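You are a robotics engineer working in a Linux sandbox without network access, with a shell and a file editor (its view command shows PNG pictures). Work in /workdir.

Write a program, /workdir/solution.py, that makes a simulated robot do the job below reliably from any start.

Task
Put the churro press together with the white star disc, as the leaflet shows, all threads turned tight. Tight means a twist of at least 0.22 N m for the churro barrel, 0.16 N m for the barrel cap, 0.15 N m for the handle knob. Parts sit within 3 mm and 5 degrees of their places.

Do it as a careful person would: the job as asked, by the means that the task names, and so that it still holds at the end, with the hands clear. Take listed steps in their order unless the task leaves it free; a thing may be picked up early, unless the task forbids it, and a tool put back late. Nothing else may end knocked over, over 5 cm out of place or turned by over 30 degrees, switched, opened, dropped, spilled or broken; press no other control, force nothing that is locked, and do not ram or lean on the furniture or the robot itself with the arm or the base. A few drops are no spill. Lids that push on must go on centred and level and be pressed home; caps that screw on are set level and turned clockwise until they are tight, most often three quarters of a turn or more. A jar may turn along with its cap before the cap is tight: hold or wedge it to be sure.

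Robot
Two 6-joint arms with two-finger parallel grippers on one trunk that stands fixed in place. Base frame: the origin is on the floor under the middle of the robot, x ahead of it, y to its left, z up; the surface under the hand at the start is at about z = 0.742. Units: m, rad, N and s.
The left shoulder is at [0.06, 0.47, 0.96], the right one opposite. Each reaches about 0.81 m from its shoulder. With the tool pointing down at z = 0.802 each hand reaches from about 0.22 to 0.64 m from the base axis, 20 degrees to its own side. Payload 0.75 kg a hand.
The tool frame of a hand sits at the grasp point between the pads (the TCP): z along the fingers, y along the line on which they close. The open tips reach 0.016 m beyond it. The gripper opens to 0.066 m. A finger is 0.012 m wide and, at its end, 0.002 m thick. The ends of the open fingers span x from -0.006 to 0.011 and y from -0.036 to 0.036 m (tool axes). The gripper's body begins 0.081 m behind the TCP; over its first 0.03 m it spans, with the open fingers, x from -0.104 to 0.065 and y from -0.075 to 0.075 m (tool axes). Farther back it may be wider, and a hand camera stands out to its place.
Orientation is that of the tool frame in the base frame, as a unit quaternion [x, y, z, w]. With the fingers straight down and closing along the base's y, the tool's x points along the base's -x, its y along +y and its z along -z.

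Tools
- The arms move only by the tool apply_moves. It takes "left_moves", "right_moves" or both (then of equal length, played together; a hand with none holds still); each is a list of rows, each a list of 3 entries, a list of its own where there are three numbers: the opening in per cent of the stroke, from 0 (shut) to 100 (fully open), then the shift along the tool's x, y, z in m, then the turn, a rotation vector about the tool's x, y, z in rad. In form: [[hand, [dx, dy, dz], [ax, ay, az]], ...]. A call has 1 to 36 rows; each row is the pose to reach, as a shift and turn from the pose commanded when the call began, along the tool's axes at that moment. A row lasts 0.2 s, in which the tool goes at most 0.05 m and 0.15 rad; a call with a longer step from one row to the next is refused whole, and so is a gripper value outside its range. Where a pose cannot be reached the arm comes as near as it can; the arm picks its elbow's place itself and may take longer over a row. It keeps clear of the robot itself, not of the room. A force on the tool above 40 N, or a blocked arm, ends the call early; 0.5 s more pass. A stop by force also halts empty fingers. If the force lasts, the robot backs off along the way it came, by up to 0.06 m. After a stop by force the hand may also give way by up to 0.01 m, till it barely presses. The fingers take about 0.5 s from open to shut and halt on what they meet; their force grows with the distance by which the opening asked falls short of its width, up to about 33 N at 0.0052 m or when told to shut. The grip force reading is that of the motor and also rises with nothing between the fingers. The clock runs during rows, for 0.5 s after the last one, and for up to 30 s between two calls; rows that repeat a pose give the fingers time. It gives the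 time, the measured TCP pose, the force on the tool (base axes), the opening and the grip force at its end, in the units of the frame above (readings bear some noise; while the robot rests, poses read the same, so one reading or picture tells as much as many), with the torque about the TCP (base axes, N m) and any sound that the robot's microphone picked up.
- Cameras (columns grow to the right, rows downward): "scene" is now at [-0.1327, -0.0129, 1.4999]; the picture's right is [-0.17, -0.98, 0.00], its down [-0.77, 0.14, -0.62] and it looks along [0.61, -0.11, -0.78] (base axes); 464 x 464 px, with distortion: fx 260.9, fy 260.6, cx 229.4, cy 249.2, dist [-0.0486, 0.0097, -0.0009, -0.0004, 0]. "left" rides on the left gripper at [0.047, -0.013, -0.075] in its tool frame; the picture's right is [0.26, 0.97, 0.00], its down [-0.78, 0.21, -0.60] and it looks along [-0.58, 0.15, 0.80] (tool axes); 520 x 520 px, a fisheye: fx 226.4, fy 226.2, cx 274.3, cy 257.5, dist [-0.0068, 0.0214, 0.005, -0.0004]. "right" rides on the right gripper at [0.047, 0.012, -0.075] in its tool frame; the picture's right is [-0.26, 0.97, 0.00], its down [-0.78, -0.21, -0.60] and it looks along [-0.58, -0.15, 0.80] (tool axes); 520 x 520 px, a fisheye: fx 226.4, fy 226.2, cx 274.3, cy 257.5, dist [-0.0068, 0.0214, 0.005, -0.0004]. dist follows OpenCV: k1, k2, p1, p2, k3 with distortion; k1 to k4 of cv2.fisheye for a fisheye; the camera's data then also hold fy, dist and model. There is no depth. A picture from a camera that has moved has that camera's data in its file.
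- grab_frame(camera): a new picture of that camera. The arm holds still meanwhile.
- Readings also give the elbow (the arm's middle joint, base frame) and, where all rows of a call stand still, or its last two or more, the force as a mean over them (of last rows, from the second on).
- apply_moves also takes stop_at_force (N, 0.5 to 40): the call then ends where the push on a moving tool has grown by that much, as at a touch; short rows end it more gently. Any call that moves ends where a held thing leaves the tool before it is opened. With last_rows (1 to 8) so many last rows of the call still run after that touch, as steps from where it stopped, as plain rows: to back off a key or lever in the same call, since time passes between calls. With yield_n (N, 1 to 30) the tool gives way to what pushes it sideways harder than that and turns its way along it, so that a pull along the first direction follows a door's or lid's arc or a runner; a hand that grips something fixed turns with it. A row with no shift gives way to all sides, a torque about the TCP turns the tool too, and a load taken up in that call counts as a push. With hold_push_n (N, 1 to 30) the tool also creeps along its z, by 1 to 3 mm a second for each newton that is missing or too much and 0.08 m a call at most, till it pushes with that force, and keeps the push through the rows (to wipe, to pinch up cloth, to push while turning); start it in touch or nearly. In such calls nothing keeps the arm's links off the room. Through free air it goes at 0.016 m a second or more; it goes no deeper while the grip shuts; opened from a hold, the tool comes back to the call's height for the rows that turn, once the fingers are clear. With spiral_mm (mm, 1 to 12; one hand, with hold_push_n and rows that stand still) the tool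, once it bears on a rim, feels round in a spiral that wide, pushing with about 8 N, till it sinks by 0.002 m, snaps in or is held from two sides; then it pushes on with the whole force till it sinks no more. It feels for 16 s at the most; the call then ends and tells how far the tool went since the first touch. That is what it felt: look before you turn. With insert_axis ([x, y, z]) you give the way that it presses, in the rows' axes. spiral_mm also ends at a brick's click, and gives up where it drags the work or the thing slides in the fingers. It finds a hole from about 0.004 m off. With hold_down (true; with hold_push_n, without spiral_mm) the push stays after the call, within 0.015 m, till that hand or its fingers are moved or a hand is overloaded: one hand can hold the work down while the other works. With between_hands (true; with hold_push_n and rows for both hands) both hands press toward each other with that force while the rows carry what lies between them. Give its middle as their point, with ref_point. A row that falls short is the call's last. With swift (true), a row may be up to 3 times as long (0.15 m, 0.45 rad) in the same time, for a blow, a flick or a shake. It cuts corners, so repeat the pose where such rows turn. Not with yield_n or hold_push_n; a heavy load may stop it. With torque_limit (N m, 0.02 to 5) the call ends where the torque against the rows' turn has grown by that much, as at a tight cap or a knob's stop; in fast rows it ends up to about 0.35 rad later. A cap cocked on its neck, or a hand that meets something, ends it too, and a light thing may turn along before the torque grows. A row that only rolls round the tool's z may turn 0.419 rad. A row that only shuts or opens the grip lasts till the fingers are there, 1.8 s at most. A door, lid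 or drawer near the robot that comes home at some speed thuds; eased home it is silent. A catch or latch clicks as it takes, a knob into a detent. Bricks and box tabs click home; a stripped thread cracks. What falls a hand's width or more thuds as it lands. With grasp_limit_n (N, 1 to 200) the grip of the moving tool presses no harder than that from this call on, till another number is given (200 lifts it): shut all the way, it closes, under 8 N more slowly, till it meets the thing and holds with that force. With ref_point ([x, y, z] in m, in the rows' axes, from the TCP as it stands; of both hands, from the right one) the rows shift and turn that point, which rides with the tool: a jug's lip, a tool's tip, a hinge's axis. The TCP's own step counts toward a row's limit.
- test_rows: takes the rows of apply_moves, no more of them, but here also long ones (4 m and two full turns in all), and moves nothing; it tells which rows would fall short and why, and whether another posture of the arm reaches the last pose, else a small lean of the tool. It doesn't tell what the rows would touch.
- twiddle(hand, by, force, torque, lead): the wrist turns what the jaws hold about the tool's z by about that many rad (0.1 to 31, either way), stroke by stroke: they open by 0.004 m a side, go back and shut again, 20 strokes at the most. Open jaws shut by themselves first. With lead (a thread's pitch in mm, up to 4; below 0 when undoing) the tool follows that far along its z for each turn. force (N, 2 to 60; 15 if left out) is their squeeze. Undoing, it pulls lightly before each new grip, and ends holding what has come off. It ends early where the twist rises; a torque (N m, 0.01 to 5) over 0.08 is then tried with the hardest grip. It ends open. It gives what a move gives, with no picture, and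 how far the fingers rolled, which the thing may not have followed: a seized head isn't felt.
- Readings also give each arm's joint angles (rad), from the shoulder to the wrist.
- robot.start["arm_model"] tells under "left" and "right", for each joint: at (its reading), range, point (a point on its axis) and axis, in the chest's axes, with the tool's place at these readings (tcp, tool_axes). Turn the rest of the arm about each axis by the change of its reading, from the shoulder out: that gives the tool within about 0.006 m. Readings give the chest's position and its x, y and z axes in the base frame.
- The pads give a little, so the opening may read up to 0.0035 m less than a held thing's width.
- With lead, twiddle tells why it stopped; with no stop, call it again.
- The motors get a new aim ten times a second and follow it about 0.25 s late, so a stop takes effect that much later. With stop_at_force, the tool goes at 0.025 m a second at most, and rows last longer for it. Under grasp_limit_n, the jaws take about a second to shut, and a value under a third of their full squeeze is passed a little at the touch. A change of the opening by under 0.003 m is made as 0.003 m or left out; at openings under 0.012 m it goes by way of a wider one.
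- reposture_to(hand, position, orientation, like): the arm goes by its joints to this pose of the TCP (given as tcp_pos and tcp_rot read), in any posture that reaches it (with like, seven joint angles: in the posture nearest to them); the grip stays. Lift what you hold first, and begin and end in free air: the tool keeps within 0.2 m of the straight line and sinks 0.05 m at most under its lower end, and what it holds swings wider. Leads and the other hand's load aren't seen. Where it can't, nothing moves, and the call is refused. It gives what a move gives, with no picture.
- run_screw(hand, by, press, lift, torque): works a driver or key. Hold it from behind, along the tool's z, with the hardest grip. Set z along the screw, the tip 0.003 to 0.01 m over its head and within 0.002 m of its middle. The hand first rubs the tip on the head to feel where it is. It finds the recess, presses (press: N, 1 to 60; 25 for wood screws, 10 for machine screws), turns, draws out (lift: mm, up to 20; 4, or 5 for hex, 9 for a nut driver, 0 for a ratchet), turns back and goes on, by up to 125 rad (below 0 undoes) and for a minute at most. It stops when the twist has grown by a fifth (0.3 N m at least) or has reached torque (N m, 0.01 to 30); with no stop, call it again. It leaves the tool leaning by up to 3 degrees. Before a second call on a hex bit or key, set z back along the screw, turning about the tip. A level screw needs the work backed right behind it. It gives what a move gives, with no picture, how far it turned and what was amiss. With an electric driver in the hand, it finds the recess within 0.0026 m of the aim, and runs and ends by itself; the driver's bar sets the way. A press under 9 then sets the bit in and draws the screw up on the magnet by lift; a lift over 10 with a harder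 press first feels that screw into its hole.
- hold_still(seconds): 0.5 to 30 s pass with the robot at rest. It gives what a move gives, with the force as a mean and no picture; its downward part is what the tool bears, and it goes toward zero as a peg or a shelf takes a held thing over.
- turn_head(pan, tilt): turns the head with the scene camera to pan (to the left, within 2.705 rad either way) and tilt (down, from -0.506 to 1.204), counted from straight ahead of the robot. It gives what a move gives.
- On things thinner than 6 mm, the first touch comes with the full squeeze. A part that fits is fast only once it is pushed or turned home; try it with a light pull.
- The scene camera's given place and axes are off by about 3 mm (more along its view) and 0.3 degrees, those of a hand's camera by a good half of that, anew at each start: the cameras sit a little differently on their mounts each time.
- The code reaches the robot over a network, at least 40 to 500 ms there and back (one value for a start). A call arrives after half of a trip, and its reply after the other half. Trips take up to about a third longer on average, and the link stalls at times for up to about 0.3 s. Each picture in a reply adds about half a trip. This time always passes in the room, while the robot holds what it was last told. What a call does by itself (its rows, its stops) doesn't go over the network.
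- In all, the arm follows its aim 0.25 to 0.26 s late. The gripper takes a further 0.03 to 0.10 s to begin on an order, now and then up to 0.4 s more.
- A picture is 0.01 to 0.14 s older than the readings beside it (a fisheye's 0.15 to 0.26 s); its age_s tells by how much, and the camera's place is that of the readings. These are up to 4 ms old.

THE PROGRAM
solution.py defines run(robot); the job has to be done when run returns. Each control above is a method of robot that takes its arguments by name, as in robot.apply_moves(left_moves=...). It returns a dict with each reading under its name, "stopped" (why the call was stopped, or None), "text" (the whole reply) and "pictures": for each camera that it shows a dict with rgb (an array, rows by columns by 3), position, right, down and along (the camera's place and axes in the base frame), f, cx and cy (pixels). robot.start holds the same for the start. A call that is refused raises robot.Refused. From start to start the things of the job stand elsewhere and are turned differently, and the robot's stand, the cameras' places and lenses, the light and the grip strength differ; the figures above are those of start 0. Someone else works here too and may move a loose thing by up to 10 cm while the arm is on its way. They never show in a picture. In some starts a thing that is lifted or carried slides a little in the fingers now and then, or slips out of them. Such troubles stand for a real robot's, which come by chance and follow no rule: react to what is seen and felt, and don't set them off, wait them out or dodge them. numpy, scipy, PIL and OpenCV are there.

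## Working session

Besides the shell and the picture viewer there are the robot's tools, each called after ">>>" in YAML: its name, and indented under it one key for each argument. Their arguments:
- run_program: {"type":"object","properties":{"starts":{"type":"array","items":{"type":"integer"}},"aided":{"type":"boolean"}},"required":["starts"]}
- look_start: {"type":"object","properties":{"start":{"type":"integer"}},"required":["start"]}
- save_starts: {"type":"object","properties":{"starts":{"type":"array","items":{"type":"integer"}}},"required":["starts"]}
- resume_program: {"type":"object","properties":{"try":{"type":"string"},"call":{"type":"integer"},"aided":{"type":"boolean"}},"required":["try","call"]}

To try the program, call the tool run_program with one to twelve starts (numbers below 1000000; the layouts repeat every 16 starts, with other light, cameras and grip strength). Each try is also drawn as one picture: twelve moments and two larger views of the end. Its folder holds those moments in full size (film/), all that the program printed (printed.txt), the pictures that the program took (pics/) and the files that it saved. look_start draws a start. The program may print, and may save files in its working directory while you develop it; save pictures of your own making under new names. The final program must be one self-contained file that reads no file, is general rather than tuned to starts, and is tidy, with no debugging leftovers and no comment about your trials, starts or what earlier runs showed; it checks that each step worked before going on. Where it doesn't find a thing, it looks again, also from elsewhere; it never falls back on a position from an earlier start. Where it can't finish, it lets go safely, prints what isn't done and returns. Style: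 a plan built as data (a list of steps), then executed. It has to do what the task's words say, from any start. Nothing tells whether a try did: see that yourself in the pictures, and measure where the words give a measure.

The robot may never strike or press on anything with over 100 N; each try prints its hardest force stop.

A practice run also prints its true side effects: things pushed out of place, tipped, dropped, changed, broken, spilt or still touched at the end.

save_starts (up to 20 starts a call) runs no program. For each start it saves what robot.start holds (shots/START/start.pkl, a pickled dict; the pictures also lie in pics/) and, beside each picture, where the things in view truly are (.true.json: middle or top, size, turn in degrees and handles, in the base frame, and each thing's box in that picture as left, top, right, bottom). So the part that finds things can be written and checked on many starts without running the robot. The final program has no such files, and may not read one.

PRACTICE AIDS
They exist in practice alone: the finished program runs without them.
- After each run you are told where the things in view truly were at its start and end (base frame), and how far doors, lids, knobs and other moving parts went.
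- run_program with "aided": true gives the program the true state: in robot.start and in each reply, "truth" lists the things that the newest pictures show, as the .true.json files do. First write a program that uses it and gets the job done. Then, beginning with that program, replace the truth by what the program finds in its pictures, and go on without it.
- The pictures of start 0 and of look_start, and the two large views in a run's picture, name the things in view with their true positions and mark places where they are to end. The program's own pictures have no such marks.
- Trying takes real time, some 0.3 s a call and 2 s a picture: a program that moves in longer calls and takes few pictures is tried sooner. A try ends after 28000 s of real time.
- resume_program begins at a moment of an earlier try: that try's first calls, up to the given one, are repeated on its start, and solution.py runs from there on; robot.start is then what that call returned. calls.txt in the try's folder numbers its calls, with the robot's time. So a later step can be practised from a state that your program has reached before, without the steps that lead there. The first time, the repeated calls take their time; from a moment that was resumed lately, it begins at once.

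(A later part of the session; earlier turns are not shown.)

```bash
cd /workdir && ls . src exp dev && wc -l src/* && cat src/a_geometry.py src/b_shapes.py
```

```text
.:
build.py
dev
exp
lg
pics
runs
shots
solution.py
src
start0

dev:
arm1.py
base0.py
cam.py
fing.py
fitdev.py
fr.py
geo.pkl
geo.py
hooks.py
k.py
kin.py
l2.py
lib.py
list.py
see.py
sheet.png
t.py
t2.py
t3.py
t4.py
v.png

exp:
a.py
fine.py

src:
a_geometry.py
b_shapes.py
c_vision.py
d_motion.py
e_grasps.py
f_handling.py
  154 src/a_geometry.py
  138 src/b_shapes.py
  449 src/c_vision.py
  203 src/d_motion.py
  142 src/e_grasps.py
   93 src/f_handling.py
 1179 total
"""Assembles the churro press with two arms.

The parts are found by fitting their outlines to the pictures. One Kalman filter keeps their poses together
with the errors of the arms and cameras, so every picture also calibrates the robot. PLAN, at the end of the
file, lists the steps of the leaflet; each is carried out, checked and, if need be, tried again.
"""
import itertools
from dataclasses import dataclass, field

import cv2
import numpy as np
from scipy import ndimage
from scipy.spatial import cKDTree
from scipy.spatial.distance import cdist
from scipy.spatial.transform import Rotation

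MM = 0.001
DEG = np.pi / 180
UP = np.array([0.0, 0.0, 1.0])
SIDES = ("left", "right")


class Setback(Exception):
    """A step did not go as it should."""


# ---------------------------------------------------------------- poses (4 x 4 matrices)

def norm(v):
    return np.linalg.norm(v, axis=-1)


def unit(v):
    return v / np.maximum(norm(v), 1e-12)[..., None]


def shift(x=0.0, y=0.0, z=0.0):
    pose = np.eye(4)
    pose[:3, 3] = x, y, z
    return pose


def turn(axis, angle):
    i, j = {"x": (1, 2), "y": (2, 0), "z": (0, 1)}[axis]
    pose = np.eye(4)
    pose[i, i] = pose[j, j] = np.cos(angle)
    pose[j, i] = np.sin(angle)
    pose[i, j] = -pose[j, i]
    return pose


def inverse(pose):
    back = np.eye(4)
    back[:3, :3] = pose[:3, :3].T
    back[:3, 3] = -pose[:3, 3] @ pose[:3, :3]
    return back


def carry(pose, points):
    return np.asarray(points) @ pose[:3, :3].T + pose[:3, 3]


def nudged(pose, twist):
    """The pose shifted by twist[:3] and turned about its own origin by twist[3:], both in the outer axes."""
    new = pose.copy()
    new[:3, :3] = cv2.Rodrigues(np.array(twist[3:], float))[0] @ pose[:3, :3]
    new[:3, 3] += twist[:3]
    return new


def gap(start, end):
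    """The twist that nudges one pose into the other."""
    return np.r_[end[:3, 3] - start[:3, 3], Rotation.from_matrix(end[:3, :3] @ start[:3, :3].T).as_rotvec()]


def slope(function, x, entries):
    """How the pose function(x) moves with each of the given entries of x."""
    here, columns = function(x), np.zeros((6, len(x)))
    for i in entries:
        near = x.copy()
        near[i] += 1e-6
        change = (function(near) - here) / 1e-6
        spin = change[:3, :3] @ here[:3, :3].T
        columns[:, i] = *change[:3, 3], spin[2, 1], spin[0, 2], spin[1, 0]
    return columns


def lean(pose):
    return np.arccos(np.clip(pose[2, 2], -1, 1))


def heading(pose):
    return np.arctan2(pose[1, 0], pose[0, 0])


def wrap(angle, period=2 * np.pi):
    return (angle + period / 2) % period - period / 2


def ramp(value, zero, one):
    return np.clip((value - zero) / (one - zero), 0, 1)


# ---------------------------------------------------------------- the arms (the left mirrors the right)

MIRROR = np.diag([1.0, -1.0, 1.0, 1.0])
DOWN = turn("y", np.pi)
SHOULDER = shift(0.06, -0.47, 0.96)
UPPER_ARM = shift(0.0595, 0, 0.3)
FOREARM, HAND = 0.3, 0.1997
JOINT_LOW = np.array([-3.054, -1.815, 0.035, -3.054, -1.832, -3.054])
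JOINT_HIGH = np.array([3.054, 1.221, 3.106, 3.054, 2.199, 3.054])
STROKE = 0.0665


def sided(side, pose):
    return MIRROR @ pose @ MIRROR if side == "left" else pose


def links(side, q):
    """The frames of elbow, wrist and tool."""
    elbow = SHOULDER @ turn("z", q[0]) @ turn("y", q[1]) @ UPPER_ARM
    wrist = elbow @ turn("y", q[2] - np.pi / 2) @ shift(FOREARM)
    tool = wrist @ turn("x", q[3]) @ turn("y", q[4] + np.pi / 2) @ turn("z", q[5]) @ shift(z=HAND)
    return sided(side, elbow), sided(side, wrist), sided(side, tool)


def postures(side, tool):
    """The joint angles that give a tool pose: one set for each way of bending the wrist, or none."""
    tool = sided(side, tool)
    wrist = tool[:3, 3] - HAND * tool[:3, 2] - SHOULDER[:3, 3]
    upper, crank = norm(UPPER_ARM[:3, 3]), np.arctan2(UPPER_ARM[0, 3], UPPER_ARM[2, 3])
    cosine = (wrist @ wrist - upper ** 2 - FOREARM ** 2) / (2 * upper * FOREARM)
    if abs(cosine) > 1:
        return []
    bend = np.arccos(cosine)
    waist, elbow = np.arctan2(wrist[1], wrist[0]), bend + crank
    shoulder = (np.arctan2(np.hypot(*wrist[:2]), wrist[2]) - crank
                - np.arctan2(FOREARM * np.sin(bend), upper + FOREARM * cosine))
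    rest = turn("y", np.pi / 2 - shoulder - elbow) @ turn("z", -waist) @ tool
    found = []
    for way in (1, -1):
        roll, pitch = np.arctan2(way * rest[1, 2], -way * rest[2, 2]), way * np.arccos(np.clip(rest[0, 2], -1, 1))
        spin = heading(turn("y", -pitch - np.pi / 2) @ turn("x", -roll) @ rest)
        found.append(np.array([waist, shoulder, elbow, roll, pitch, spin]))
    return found


def burden(q):
    """Roughly the torque of the arm's own weight on each joint."""
    forearm = q[1] + q[2] - np.pi / 2
    hand = 0.8 * (np.cos(forearm) * np.cos(q[4]) - np.sin(forearm) * np.sin(q[4]) * np.cos(q[3]))
    elbow = hand + 3.8 * np.cos(forearm)
    return np.array([0, elbow + 6.6 * np.sin(q[1] + 0.2), elbow, 0, hand, 0])
# ---------------------------------------------------------------- the parts

class Shape:
    """A solid made of lofts. A loft is (colour, rings of corners, indices of the rings that show as creases)."""

    def __init__(self, *lofts):
        quads, normals, paints, edges = [], [], [], []
        for colour, rings, creases in lofts:
            paint = COLOURS.index(colour)
            ahead = np.roll(rings, -1, 1)
            above, across = np.roll(rings, -1, 0), np.roll(ahead, -1, 0)
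            normal = unit(np.cross(across - rings, above - ahead))
            quads.append(np.stack([rings, ahead, across, above], 2).reshape(-1, 4, 3))
            normals.append(normal.reshape(-1, 3))
            paints += [paint] * len(quads[-1])
            for k, i in np.ndindex(rings.shape[:2]):
                for end, first, second, crease in ((ahead[k, i], normal[k, i], normal[k - 1, i], k in creases),
                                                   (above[k, i], normal[k, i - 1], normal[k, i], False)):
                    run = end - rings[k, i]
                    if np.cross(first, second) @ run > 1e-9 and norm(run) > 0.2 * MM:
                        count = int(norm(run) / (2 * MM)) + 1
                        edges += [(*(rings[k, i] + run * (n + 0.5) / count), *unit(run), *first, *second,
                                   crease, paint) for n in range(count)]
        edges = np.array(edges)
        self.quads, self.normals, self.paints = np.vstack(quads), np.vstack(normals), np.array(paints)
        self.points, self.runs, self.first, self.second = np.split(edges[:, :12], 4, axis=1)
        self.creased, self.edge_paints = edges[:, 12] > 0, edges[:, 13].astype(int)
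        self.middle = (self.points.min(0) + self.points.max(0)) / 2
        self.reach = norm(self.points - self.middle).max()
        self.height = self.points[:, 2].max()
        self.skin = thinned(self.points, 3 * MM)
        self.hull = thinned(self.points, 14 * MM)

    def contour(self, pose, eye):
        """The edge points that face an eye: place, direction, outward side, paint, and which are only creases."""
        sight = carry(inverse(pose), eye) - self.points
        first, second = (sight * self.first).sum(1) > 0, (sight * self.second).sum(1) > 0
        shown = (first != second) | (first & self.creased)
        axes = pose[:3, :3].T
        return (carry(pose, self.points[shown]), self.runs[shown] @ axes,
                unit(self.first + self.second)[shown] @ axes, self.edge_paints[shown], (first & second)[shown])

    def strike(self, pose, eye, points):
        """Where rays from the eye through the points meet the solid (1 is at the point), and the paint there."""
        back = inverse(pose)
        eye = carry(back, eye)
        rays = carry(back, points) - eye
        depth, paint = np.full(len(rays), np.inf), np.full(len(rays), -1)
        near = np.flatnonzero(norm(np.cross(unit(rays), self.middle - eye)) < self.reach)
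        level = ((self.quads[:, 0] - eye) * self.normals).sum(1)
        facing = level < 0
        if len(near) and facing.any():
            corners = self.quads[facing] - eye
            walls = np.cross(corners, np.roll(corners, -1, 1))
            inside = np.all([rays[near] @ walls[:, k].T <= 0 for k in range(4)], axis=0)
            hits = np.where(inside, level[facing] / np.minimum(rays[near] @ self.normals[facing].T, -1e-12), np.inf)
            depth[near], paint[near] = hits.min(1), self.paints[facing][hits.argmin(1)]
        return depth, paint


def spread(points, cell):
    """The indices of one point for each cell of a grid."""
    return np.unique(np.floor(points / cell), axis=0, return_index=True)[1]


def thinned(points, cell):
    return points[spread(points, cell)]


def turned(colour, profile, creases=()):
    """A loft turned from (radius, height) pairs in mm."""
    angle = np.arange(48) * np.pi / 24
    return colour, MM * np.array([np.c_[r * np.cos(angle), r * np.sin(angle), np.full(48, z)]
                                  for r, z in profile]), creases


def milled(colour, profile, creases=()):
    """A loft of rectangles with cut corners: (half length, half width, cut, height) in mm."""
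    rings = [[(a, b - c, z), (a - c, b, z), (c - a, b, z), (-a, b - c, z),
              (-a, c - b, z), (c - a, -b, z), (a - c, -b, z), (a, c - b, z)] for a, b, c, z in profile]
    return colour, MM * np.array(rings, float), creases


def block(colour, half_length, half_width, bottom, top):
    return milled(colour, [(0, 0, 0, bottom), (half_length, half_width, 0.1, bottom),
                           (half_length, half_width, 0.1, top), (0, 0, 0, top)])


@dataclass
class Kind:
    """What is known of a part beforehand."""
    shape: Shape
    colour: str
    rests: tuple            # the leans of its axis at which it can lie, the usual one first
    symmetry: float = 0.0   # the turn about its axis after which it looks the same; 0 if round
    width: float = 0.0      # between the fingers
    grips: tuple = ()       # heights on its axis at which the pads may take it
    bite: float = 5 * MM    # how far the fingertips reach beyond that point
    wall: float = 0.0       # if it is taken by its wall, how far that is from the axis

    def resting(self, tilt):
        """The pose in which it lies at that lean, with its middle over the origin."""
        pose = turn("y", tilt) @ shift(*-self.shape.middle)
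        return shift(z=-carry(pose, self.shape.points)[:, 2].min()) @ pose


COLOURS = ("red", "blue", "yellow", "white", "steel", "dark", "wood", "green", "other")
DISC_PROFILE = [(0, 0), (24.8, 0), (24.8, 5.6), (0, 5.6)]
BOARD_HALF, BOARD_HEIGHT = (125 * MM, 40 * MM), 8 * MM
PEDESTALS = MM * np.array([(-85, 0, 18), (0, 0, 18), (85, 0, 18)])
FLANGE = (15 * MM, 19 * MM)
SQUARE = (147 * MM, 161 * MM)
SQUARE_HALF = 4.3 * MM

KINDS = {
    "board": Kind(Shape(block("wood", 125, 40, 0, 8)), "wood", (0,), np.pi),
    "ribbon disc": Kind(Shape(turned("yellow", DISC_PROFILE, (2,))), "yellow", (0,)),
    "star disc": Kind(Shape(turned("white", DISC_PROFILE, (2,))), "white", (0,), 0, 49.6 * MM, (2 * MM,), 2.5 * MM),
    "ring": Kind(Shape(turned("blue", [(18, 0), (24.7, 0), (24.7, 3.5), (18, 3.5)])),
                 "blue", (0,), 0, 6.7 * MM, (2 * MM,), 2.5 * MM, 21.35 * MM),
    "foot": Kind(Shape(turned("red", [(32, 0), (35.3, 0), (28.8, 11.5), (28.8, 35.7), (25.7, 35.7), (25.7, 17.5),
                                      (17.7, 17.5), (17.7, 14), (25, 14)])),
                 "red", (0, np.pi), 0, 57.6 * MM, (26 * MM,), 8 * MM),
    "barrel": Kind(Shape(turned("steel", [(22, 0), (24.7, 0), (24.7, 15), (28, 15), (28, 19), (25, 19), (25, 120),
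                                          (22, 120)])),
                   "steel", (92 * DEG, 0, np.pi), 0, 50 * MM, (100 * MM, 75 * MM, 45 * MM), 12 * MM),
    "plunger": Kind(Shape(turned("white", [(0, 0), (21.2, 0), (21.2, 11.2), (6.15, 11.2), (6.15, 147), (0, 147)], (2,)),
                          turned("steel", [(0, 161), (3, 161), (3, 172.7), (0, 172.7)])),
                    "white", (0, 96.5 * DEG), 0, 12.3 * MM, (135 * MM,), 8 * MM),
    "cap": Kind(Shape(turned("red", [(25.5, 0), (28.5, 0), (28.85, 13.6), (11.6, 13.6), (11.6, 20), (6.4, 20),
                                     (6.4, 11), (25.5, 11)], (2, 4, 5))),
                "red", (0, np.pi), 0, 57.6 * MM, (7 * MM,)),
    "handle": Kind(Shape(milled("red", [(4.6, 4.6, 0.1, 0), (48.5, 9.5, 1, 0), (50, 11, 1.6, 1.5), (50, 11, 1.6, 12.8),
                                        (48.5, 9.5, 1, 14.3), (4.6, 4.6, 0.1, 14.3)], (5,))),
                   "red", (0,), np.pi, 22 * MM, (7 * MM,)),
    "knob": Kind(Shape(turned("dark", [(0, 0), (9, 0), (9, 3.4), (12.9, 4), (12.9, 16.5), (12.2, 19), (0, 19)])),
                 "dark", (0, np.pi / 2, np.pi), 0, 26 * MM, (9.5 * MM,)),
}
```

```bash
cd /workdir && cat src/c_vision.py
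```

```text
# ---------------------------------------------------------------- seeing

TABLE_HEIGHT = 0.742
TABLE_COLOUR = np.array([120.0, 155.0, 125.0])
CELL = 4 * MM
GRID = np.stack(np.meshgrid(np.arange(0.14, 0.95, CELL), np.arange(-0.6, 0.7, CELL), indexing="ij"), -1)
MOUNTS = {"left": nudged(np.eye(4), [0.04714, -0.01387, -0.07633, -0.54384, -0.41833, 1.26447]),
          "right": nudged(np.eye(4), [0.04647, 0.01221, -0.07487, -0.44804, -0.58298, 1.76])}
# A finger's outline as its camera sees it (tool axes, y counted from the pad). The first three edges are exact.
FINGER = MM * np.array([(-25.9, 6.87, -51.26), (-1.65, -0.03, 15.88), (8.3, 0.4, 17.27), (17.4, 22.15, -30.07),
                        (31, 27, -42), (34, 28, -56), (30, 28, -74), (-38, 7, -74)])


def plane(height):
    return np.dstack([GRID, np.full(GRID.shape[:2], height)])


def sample(image, pixels, smooth=cv2.INTER_LINEAR):
    """The image's values at an array of pixels, 0 outside it."""
    if not pixels.size:
        return np.zeros(pixels.shape[:-1] + image.shape[2:], image.dtype)
    spots = pixels.astype(np.float32).reshape(len(pixels), -1, 2)
    return cv2.remap(image, spots, None, smooth).reshape(pixels.shape[:-1] + image.shape[2:])


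class Picture:
    """One frame of a camera, with the place it was taken from and a map for each colour."""

    def __init__(self, camera, shot, eye):
        self.camera, self.shot, self.eye = camera, shot, eye
        self.clear = np.ones(shot["rgb"].shape[:2], np.float32)
        self.rgb = self.maps = None

    def project(self, points, eye=None):
        x, y, z = np.moveaxis(carry(inverse(self.eye if eye is None else eye), points), -1, 0)
        k = self.shot["dist"]
        if self.shot["model"] == "fisheye":
            off = np.hypot(x, y) + 1e-12
            angle = np.arctan2(off, z)
            scale = angle * np.polyval([*k[3::-1], 1], angle ** 2) / off
            u, v = x * scale, y * scale
        else:
            x, y = np.clip([x, y] / np.maximum(z, 1e-3), -3, 3)
            square = x * x + y * y
            scale = np.polyval([k[4], k[1], k[0], 1], square)
            u = x * scale + 2 * k[2] * x * y + k[3] * (square + 2 * x * x)
            v = y * scale + 2 * k[3] * x * y + k[2] * (square + 2 * y * y)
        return np.stack([self.shot["cx"] + self.shot["f"] * u, self.shot["cy"] + self.shot["fy"] * v], -1)

    def mask_hand(self, tool, opening):
        """Marks what the camera's own hand and the rim of its lens hide."""
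        clear = np.zeros(self.clear.shape, np.uint8)
        cv2.circle(clear, (round(self.shot["cx"]), round(self.shot["cy"])), round(1.14 * self.shot["f"]), 1, -1)
        rail = MM * np.array([(22, -200, -70), (22, 200, -70), (22, 200, -120), (22, -200, -120)])
        for corners in [(FINGER + (0, opening / 2, 0)) * (1, way, 1) for way in (1, -1)] + [rail]:
            line = np.linspace(corners, np.roll(corners, -1, 0), 30, axis=1).reshape(-1, 3)
            cv2.fillPoly(clear, [self.project(carry(tool, line)).round().astype(np.int32)], 0)
        self.clear = cv2.erode(clear, np.ones((7, 7), np.uint8), borderValue=0).astype(np.float32)

    def shows(self, points):
        return sample(self.clear, self.project(points)) > 0.99

    def develop(self, table_colour):
        """Balances the colours on the table's green and sorts them."""
        self.rgb = (self.shot["rgb"] * (TABLE_COLOUR / table_colour)).astype(np.float32)
        smooth = cv2.GaussianBlur(self.rgb, (0, 0), 0.6) + 4
        red, green, blue = np.moveaxis(smooth, -1, 0)
        total = red + green + blue
        warm, sallow, light = (red - green) / total, (green - blue) / total, total / TABLE_COLOUR.sum()
        grey = ramp(warm, -0.065, -0.02) * ramp(warm + sallow, 0.17, 0.1) * ramp(warm + sallow, -0.12, -0.06)
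        table = ramp(warm, -0.025, -0.06) * ramp(sallow, -0.03, 0.01)
        maps = {"red": ramp(warm - 1.5 * abs(sallow), 0.02, 0.14),
                "blue": ramp(warm + sallow, 0, -0.15),
                "yellow": ramp(sallow, 0.17, 0.28),
                "white": grey * ramp(light, 0.55, 0.85),
                "steel": grey,
                "dark": ramp(light, 0.75, 0.45) * ramp(warm, -0.09, -0.04) * ramp(warm, 0.09, 0.05),
                "wood": ramp(warm, 0, 0.06) * ramp(sallow, 0.03, 0.07) * ramp(sallow, 0.28, 0.2),
                "green": table,
                "other": 1 - table}
        self.maps = {colour: image.astype(np.float32) for colour, image in maps.items()}

    def tint(self, paints, pixels):
        """How much each row of pixels has the colour given for that row."""
        values = np.zeros(pixels.shape[:-1])
        for paint in set(paints):
            values[paints == paint] = sample(self.maps[COLOURS[paint]], pixels[paints == paint])
        return values

    def outward(self, points, runs, sides):
        """The pixels of edge points and the edges' outward normals in the picture."""
        pixels = self.project(points)
        normals = unit(self.project(points + 1e-4 * runs) - pixels)[:, ::-1] * (1, -1)
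        way = np.sign(((self.project(points + 1e-4 * sides) - pixels) * normals).sum(1))
        return pixels, normals * way[:, None]

    def edges(self, pixels, normals, paints, plain, spans):
        """How far along each normal the best edge lies, and whether there is one within its span.

        An edge has to lead out of the given colour, unless it is marked plain: then any step will do."""
        steps = np.arange(-np.ceil(spans.max()) - 3, np.ceil(spans.max()) + 3.1, 0.5)
        lines = pixels[:, None] + steps[:, None] * normals[:, None]
        beside = (normals[:, ::-1] * (1, -1))[:, None]
        colours = sum(sample(self.rgb, lines + k * beside, cv2.INTER_CUBIC) for k in (-1, 0, 1)) / 3
        sharp = 2 * norm(ndimage.gaussian_filter1d(colours, 1.2, axis=1, order=1))
        tint = self.tint(paints, lines)
        leaves = np.where(plain[:, None], 1, np.roll(tint, 4, 1) - np.roll(tint, -4, 1))
        mirrors = (paints == COLOURS.index("steel")) & (spans < 4)
        leaves[mirrors] = 0.45 + 0.3 * leaves[mirrors]
        peaks = (sharp >= np.roll(sharp, 1, 1)) & (sharp > np.roll(sharp, -1, 1)) & (sharp > 5)
        within = (abs(steps) <= spans[:, None]) & (sample(self.clear, lines) > 0.99)
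        merit = (peaks & within) * ramp(leaves, 0.3, 0.7) * np.minimum(sharp, 40)
        merit *= np.exp(-0.7 * (steps / spans[:, None]) ** 2)
        rows, best = np.arange(len(pixels)), merit.argmax(1)
        before, peak, after = (sharp[rows, np.clip(best + k, 0, len(steps) - 1)] for k in (-1, 0, 1))
        between = np.clip(0.5 * (before - after) / np.minimum(before - 2 * peak + after, -1e-6), -1, 1)
        return steps[best] + 0.5 * between, merit[rows, best] > 0


@dataclass
class Outline:
    """The edge points of one thing that a picture should show."""
    points: np.ndarray
    pixels: np.ndarray
    normals: np.ndarray
    paints: np.ndarray
    plain: np.ndarray


class World:
    """A Kalman filter over the errors of the arms and cameras, the table's height and the poses of the parts.

    Each part's pose is kept relative to what bears it: the table, a hand or another part."""

    PLAY = np.array([0.6 * MM] * 3 + [0.25 * DEG] * 3)

    def __init__(self):
        doubts = {"table": [12 * MM], "scene": [4 * MM] * 3 + [0.35 * DEG] * 3}
        for side in SIDES:
            doubts[side, "offset"] = [0.025, 0.025, 0.03, 0.05, 0.045, 0.045]
            doubts[side, "sag"] = [0, 0.002, 0.002, 0, 0.004, 0]
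            doubts[side, "play"] = self.PLAY
            doubts[side, "mount"] = [2 * MM] * 3 + [0.15 * DEG] * 3
        doubts.update({name: np.zeros(6) for name in KINDS})
        ends = np.cumsum([len(doubt) for doubt in doubts.values()])
        self.at = {key: np.arange(end - len(doubts[key]), end) for key, end in zip(doubts, ends)}
        self.state = np.zeros(ends[-1])
        self.doubt = np.diag(np.concatenate(list(doubts.values())) ** 2)
        self.bearer, self.placed = {}, {}
        self.joints, self.opening = {}, {}
        self.table_colour = {}
        self.bare = GRID[50:115:3, 110:230:3].reshape(-1, 2)
        self.clutter = np.zeros((0, 3))
        self.missing = set()

    # ---- what is believed

    def height(self):
        return self.pose("table")[2, 3]

    def bend(self, side, q, state=None):
        """By how much the joints truly stand beyond their readings."""
        state = self.state if state is None else state
        return state[self.at[side, "offset"]] + state[self.at[side, "sag"]] * (burden(q) - (0, 7, 3, 0, 0, 0))

    def tool(self, side, q, state=None):
        state = self.state if state is None else state
        return nudged(links(side, q + self.bend(side, q, state))[2], state[self.at[side, "play"]])

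    def postures(self, side, tool):
        """The joint readings at which the tool truly has a pose."""
        found = postures(side, nudged(tool, -self.state[self.at[side, "play"]]))
        return [q - self.bend(side, q - self.bend(side, q)) for q in found]

    def pose(self, name, state=None):
        state = self.state if state is None else state
        if name == "table":
            return shift(z=TABLE_HEIGHT + state[self.at[name][0]])
        if name in SIDES:
            return self.tool(name, self.joints[name], state)
        return self.pose(self.bearer[name], state) @ nudged(self.placed[name], state[self.at[name]])

    def relative(self, name, frame):
        return inverse(self.pose(frame)) @ self.pose(name)

    def entries(self, name):
        """The entries of the state on which a pose depends."""
        if name in SIDES:
            return [i for key in ("offset", "sag", "play") for i in self.at[name, key]]
        return list(self.at[name]) + (self.entries(self.bearer[name]) if name in KINDS else [])

    def root(self, name):
        return self.root(self.bearer[name]) if name in KINDS else name

    def borne(self, name):
        """All that rests on a thing, however indirectly."""
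        return [each for part, bearer in self.bearer.items() if bearer == name for each in [part] + self.borne(part)]

    def put(self, name, bearer, pose):
        """Takes a part to be at that pose of the base frame, borne by that thing."""
        self.bearer[name], self.placed[name] = bearer, inverse(self.pose(bearer)) @ pose
        self.state[self.at[name]] = self.doubt[self.at[name]] = self.doubt[:, self.at[name]] = 0
        self.missing.discard(name)

    def loosen(self, name, shifts, turns, pivot=None):
        """Allows that a part has moved by about so much along and about its bearer's axes."""
        lever = np.eye(6)
        if pivot is not None:
            lever[:3, 3:] = np.cross(self.placed[name][:3, 3] - pivot, np.eye(3))
        self.doubt[np.ix_(self.at[name], self.at[name])] += lever @ np.diag(np.r_[shifts, turns] ** 2) @ lever.T

    def let_slide(self, name, by):
        """Allows that a part has slid on the table."""
        spins = KINDS[name].symmetry or abs(self.pose(name)[2, 2]) < 0.9
        self.loosen(name, (by, by, 0), (0, 0, min(by / 0.06, 0.2) if spins else 0))

    def lay(self, name, pose, within):
        self.put(name, "table", pose)
        self.loosen(name, (0, 0, 0.15 * MM), (0.1 * DEG, 0.1 * DEG, 0))
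        self.let_slide(name, within)

    def ground(self, spots, margin=0.0):
        """The height of the table, or of the board, at some spots."""
        if "board" not in self.bearer:
            return self.height()
        board = self.pose("board")
        beyond = (abs((spots[..., :2] - board[:2, 3]) @ board[:2, :2]) - BOARD_HALF).max(-1)
        return self.height() + BOARD_HEIGHT * (beyond < margin)

    def present(self):
        return [name for name in self.bearer if name not in self.missing]

    # ---- what a camera should see

    def eye(self, camera, shot, state):
        if camera in SIDES:
            return self.pose(camera, state) @ nudged(MOUNTS[camera], state[self.at[camera, "mount"]])
        given = shift(*shot["position"])
        given[:3, :3] = Rotation.from_matrix(np.c_[shot["right"], shot["down"], shot["along"]]).as_matrix()
        return given @ nudged(np.eye(4), state[self.at["scene"]])

    def picture(self, camera, shot):
        picture = Picture(camera, shot, self.eye(camera, shot, self.state))
        self.mask(picture)
        bare = np.c_[self.bare, np.full(len(self.bare), self.height())]
        pixels = thinned(picture.project(bare[picture.shows(bare)]), 3)
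        colours = sample(cv2.blur(shot["rgb"], (3, 3)), pixels).astype(float) + 1
        greenness = (2 * colours[:, 1] - colours[:, 0] - colours[:, 2]) / colours.sum(1)
        green = (greenness > 0.08) & (colours[:, 1] > 1.05 * colours[:, 0]) & (colours[:, 1] > 40)
        if green.sum() > 30:
            self.table_colour[camera] = np.median(colours[green], axis=0)
        picture.develop(self.table_colour.get(camera, TABLE_COLOUR))
        return picture

    def mask(self, picture):
        """Marks where the robot hides the view."""
        if picture.camera in SIDES:
            picture.mask_hand(self.pose(picture.camera), self.opening[picture.camera])
        for side in set(SIDES) - {picture.camera}:
            centres, radii = self.balls(side, self.joints[side], self.opening[side])
            sight = unit(centres - picture.eye[:3, 3])
            first = unit(np.cross(sight, (0.3, 0.5, 0.8)))
            angle = np.arange(12)[:, None, None] * np.pi / 6
            rims = centres + 1.15 * radii[:, None] * (np.cos(angle) * first + np.sin(angle) * np.cross(sight, first))
            for rim in picture.project(rims).swapaxes(0, 1)[sight @ picture.eye[:3, 2] > 0.2]:
                cv2.fillConvexPoly(picture.clear, rim.round().astype(np.int32), 0)

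    def balls(self, side, q, opening):
        """The centres and radii of balls that fill an arm, the fingers first."""
        elbow, wrist, tool = links(side, q + self.bend(side, q))
        hand = hand_balls(side, opening)
        forearm = wrist[:3, 3] + np.linspace(0.1, 1, 10)[:, None] * (elbow[:3, 3] - wrist[:3, 3])
        centres = carry(nudged(tool, self.state[self.at[side, "play"]]), hand[:, :3])
        return np.vstack([centres, forearm]), np.r_[hand[:, 3], np.full(10, 38 * MM)]

    def strike(self, eye, points, poses):
        """How far along the rays through the points the first of the parts is met, and its paint."""
        depth, paint = np.full(len(points), np.inf), np.full(len(points), -1)
        for name, pose in poses.items():
            hit, colour = KINDS[name].shape.strike(pose, eye, points)
            depth, paint = np.minimum(depth, hit), np.where(hit < depth, colour, paint)
        return depth, paint

    def outline(self, picture, name, poses):
        eye = picture.eye[:3, 3]
        points, runs, sides, paints, creases = KINDS[name].shape.contour(poses[name], eye)
        pixels, normals = picture.outward(points, runs, sides)
        keep = spread(np.c_[pixels, 2 * normals, 3 * creases], 2.5 if picture.camera in SIDES else 1.5)
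        keep = keep[picture.shows(points[keep])]
        depth, behind = self.strike(eye, points[keep] + 0.15 * MM * sides[keep], poses)
        pale = [COLOURS.index("white"), COLOURS.index("steel")]
        plain = creases[keep] | (behind == paints[keep]) | (np.isin(behind, pale) & np.isin(paints[keep], pale))
        seen = depth > 0.997
        keep = keep[seen]
        return Outline(points[keep], pixels[keep], normals[keep], paints[keep], plain[seen])

    def finger_outline(self, picture, tool):
        edges = [(corners[k] + part * (corners[k + 1] - corners[k]), unit(corners[k + 1] - corners[k]), side)
                 for corners in ((FINGER + (0, self.opening[picture.camera] / 2, 0)) * (1, way, 1) for way in (1, -1))
                 for k, side, parts in ((0, (-1, 0, 0), np.linspace(0, 0.96, 30)),
                                        (1, (0, 0, 1), np.linspace(0.25, 0.75, 8)),
                                        (2, (1, 0, 0.3), np.linspace(0.1, 1, 30))) for part in parts]
        points, runs, sides = np.array(edges, float).swapaxes(0, 1) @ tool[:3, :3].T
        points = points + tool[:3, 3]
        return Outline(points, *picture.outward(points, runs, sides),
                       np.full(len(edges), COLOURS.index("other")), np.zeros(len(edges), bool))

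    # ---- learning from a picture

    def fit(self, picture, names):
        """Fits the named outlines (a side stands for its fingers). Gives the state, its doubt, and for each
        outline how many of its points should show and the share of those that lie on an edge."""
        camera = picture.camera
        entries = self.entries(camera) + list(self.at[camera, "mount"]) if camera in SIDES else self.at["scene"]
        eye_slope = slope(lambda x: self.eye(camera, picture.shot, x), self.state, entries)
        slopes = {name: slope(lambda x: self.pose(name, x), self.state, self.entries(name)) for name in names}
        state, doubt, support = self.state.copy(), self.doubt, {}
        for narrowing in (1, 0.8, 0.55, 0.35, 0.2, 0.1, 0, 0):
            picture.eye = self.eye(camera, picture.shot, state)
            poses = {name: self.pose(name, state) for name in self.present()}
            information, pull = np.zeros_like(doubt), np.zeros_like(state)
            for name in names:
                pose = self.pose(name, state)
                line = self.finger_outline(picture, pose) if name in SIDES else self.outline(picture, name, poses)
                support[name] = (len(line.points), 0.0)
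                if len(line.points) < 10:
                    continue
                steep = np.array([((picture.project(line.points + 1e-5 * axis) - line.pixels) * line.normals).sum(1)
                                  for axis in np.eye(3)]).T / 1e-5
                rows = (np.c_[steep, np.cross(line.points - pose[:3, 3], steep)] @ slopes[name]
                        - np.c_[steep, np.cross(line.points - picture.eye[:3, 3], steep)] @ eye_slope)
                spans = 2 + narrowing * np.minimum(2.5 * np.sqrt(abs((rows @ self.doubt) * rows).sum(1)), 26)
                offs, found = picture.edges(line.pixels, line.normals, line.paints, line.plain, spans)
                found &= ~line.plain | (spans < 4.5)
                scatter = spans / 5
                weights = found / (scatter ** 2 + offs ** 2) / (1 + found.sum() / 25)
                information += rows.T @ (rows * weights[:, None])
                pull += rows.T @ (weights * (offs + rows @ (state - self.state)))
                counts = np.where(line.plain, 0.3, 1)
                support[name] = (len(offs), float((found & (abs(offs) < 1.1)) @ counts / counts.sum()))
            doubt = np.linalg.solve(np.eye(len(state)) + self.doubt @ information, self.doubt)
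            state = self.state + doubt @ pull
        return state, (doubt + doubt.T) / 2, support

    def accept(self, picture, state, doubt):
        self.state, self.doubt = state, doubt
        picture.eye = self.eye(picture.camera, picture.shot, state)

    def learn_mount(self, picture):
        """Finds how a hand's camera sits from where its fingers appear."""
        picture.clear[:] = 1
        state, doubt, support = self.fit(picture, [picture.camera])
        good = support[picture.camera][1] > 0.4
        self.accept(picture, *((state, doubt) if good else (self.state, self.doubt)))
        self.mask(picture)

    def learn(self, picture, names=None):
        """Updates the belief from a picture, leaving out parts that are not as believed. Gives their support."""
        names = [name for name in names or self.bearer if name in self.bearer and name not in self.missing]
        for name in names:
            if self.bearer[name] == "table":
                self.let_slide(name, 0.15 * MM)
        results, eased = {}, set()
        while True:
            state, doubt, support = self.fit(picture, names)
            results.update(support)
            poor = [name for name, (count, share) in support.items() if count >= 10 and share < 0.45]
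            if not poor:
                self.accept(picture, state, doubt)
                return {name: share for name, (count, share) in results.items() if count >= 10}
            for name in poor:
                if self.bearer[name] == "table" and support[name][0] >= 30 and name not in eased:
                    self.let_slide(name, 5 * MM)
                    eased.add(name)
                else:
                    names.remove(name)

    def read(self, reply):
        """Takes the readings. The farther an arm has moved, the more of what was seen of its play is forgotten."""
        for side in SIDES:
            q, at = np.delete(reply[side + "_joint angles"], 2), self.at[side, "play"]
            reach = slope(lambda x: links(side, x)[2], q, range(6))[:3]
            q += np.linalg.pinv(reach, 0.05) @ (reply[side + "_tcp_pos"] - links(side, q)[2][:3, 3])  # read more finely
            kept = np.exp(-np.sqrt(max(abs(q - self.joints.get(side, q)).sum() - 0.002, 0)) / 2)
            self.joints[side], self.opening[side] = q, reply[side + "_opening"]
            self.state[at] *= kept
            self.doubt[at] *= kept
            self.doubt[:, at] *= kept
            self.doubt[at, at] += (1 - kept ** 2) * self.PLAY ** 2

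    # ---- searching a picture

    def sightings(self, picture, name, rests):
        """The places where a part may lie, as (merit, pose), the best first."""
        kind, found = KINDS[name], []
        for tilt in rests:
            rest = kind.resting(tilt)
            level = self.height() + carry(rest, kind.shape.middle)[2] * (name != "plunger" or tilt > 0)
            blobs = (sample(picture.maps[kind.colour] * picture.clear, picture.project(plane(level))) > 0.5)
            if name == "plunger" and not tilt:
                blobs = ndimage.binary_opening(blobs, iterations=3)
            labels, count = ndimage.label(blobs)
            period = 2 * np.pi if abs(np.cos(tilt)) < 0.9 else kind.symmetry
            for label in range(1, count + 1):
                cells = GRID[labels == label]
                if not 0.1 * min(kind.shape.reach, 0.04) ** 2 < len(cells) * CELL ** 2 / np.pi < 3 * kind.shape.reach ** 2:
                    continue
                spot = cells.mean(0)
                floor = self.height() if name == "board" else self.ground(spot)
                along = np.linalg.svd(cells - spot, full_matrices=False)[2][0]
                turns = np.arctan2(along[1], along[0]) + np.arange(0, period or 0.1, 15 * DEG)
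                found.append(max((self.match(picture, name, shift(*spot, floor) @ turn("z", angle) @ rest)
                                  for angle in turns), key=lambda each: each[0]))
        return sorted(found, key=lambda each: -each[0])

    def match(self, picture, name, pose):
        """Slides a part to where its outline best parts its colour from the table's. Gives merit and pose."""
        merit = 0.0
        for step in (4 * MM, 1.3 * MM):
            line = self.outline(picture, name, {name: pose})
            points, normals = line.points[~line.plain], line.normals[~line.plain]
            if len(points) < 10:
                return 0.0, pose
            slides = step * np.array([(x, y, 0) for x in range(-5, 6) for y in range(-5, 6)])
            pixels = picture.project(points + slides[:, None])
            margin = normals * (1.8 if picture.camera in SIDES else 1.0)
            colour = picture.maps[KINDS[name].colour]
            around = picture.maps["green" if pose[2, 3] < self.height() + 0.01 or lean(pose) > 0.1 else "wood"]
            merits = (sample(colour, pixels - margin) - sample(colour, pixels + margin)).mean(1)
            merits *= ramp(sample(around, pixels + 2.5 * margin).mean(1), 0.1, 0.45)
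            merit, pose = merits.max(), shift(*slides[merits.argmax()]) @ pose
        return merit * ramp(picture.shows(carry(pose, KINDS[name].shape.hull)).mean(), 0.4, 0.9), pose


def hand_balls(side, opening):
    """Rows (x, y, z, radius) of balls that fill a hand, in its tool frame."""
    finger = FINGER_BALLS + (0, opening / 2, 0, 0)
    return np.vstack([finger, finger * (1, -1, 1, 1), BODY_BALLS * (1, -1 if side == "left" else 1, 1, 1)])


FINGER_BALLS = MM * np.array(
    [(x, 1.5, 14.5, 2) for x in (-3, 2, 7)] + [(x, 3, 9, 3.5) for x in (-3, 2, 7)]
    + [(x, 5.5, 1, 5.5) for x in (-3, 6)] + [(x, 9, -9, 8) for x in (-5, 7)]
    + [(x, 13, -22, 11) for x in (-8, 8)] + [(x, 16, -38, 12) for x in (-14, 0, 15)]
    + [(x, 17, -57, 14) for x in (-18, 0, 18)])
BODY_BALLS = MM * np.array(
    [(x, y, -85, 20) for x in (-23, 7) for y in (-62, -37, -12, 12, 37, 62)] + [(34, 12, -86, 13), (53, 12, -82, 16)]
    + [(x, y, z, 17) for x, z in ((-103, -110), (-80, -120), (-55, -123)) for y in (-10, 10)]
    + [(-5, 0, -120, 38), (0, 0, -150, 42), (0, 0, -180, 38), (0, 0, -203, 36)])
```

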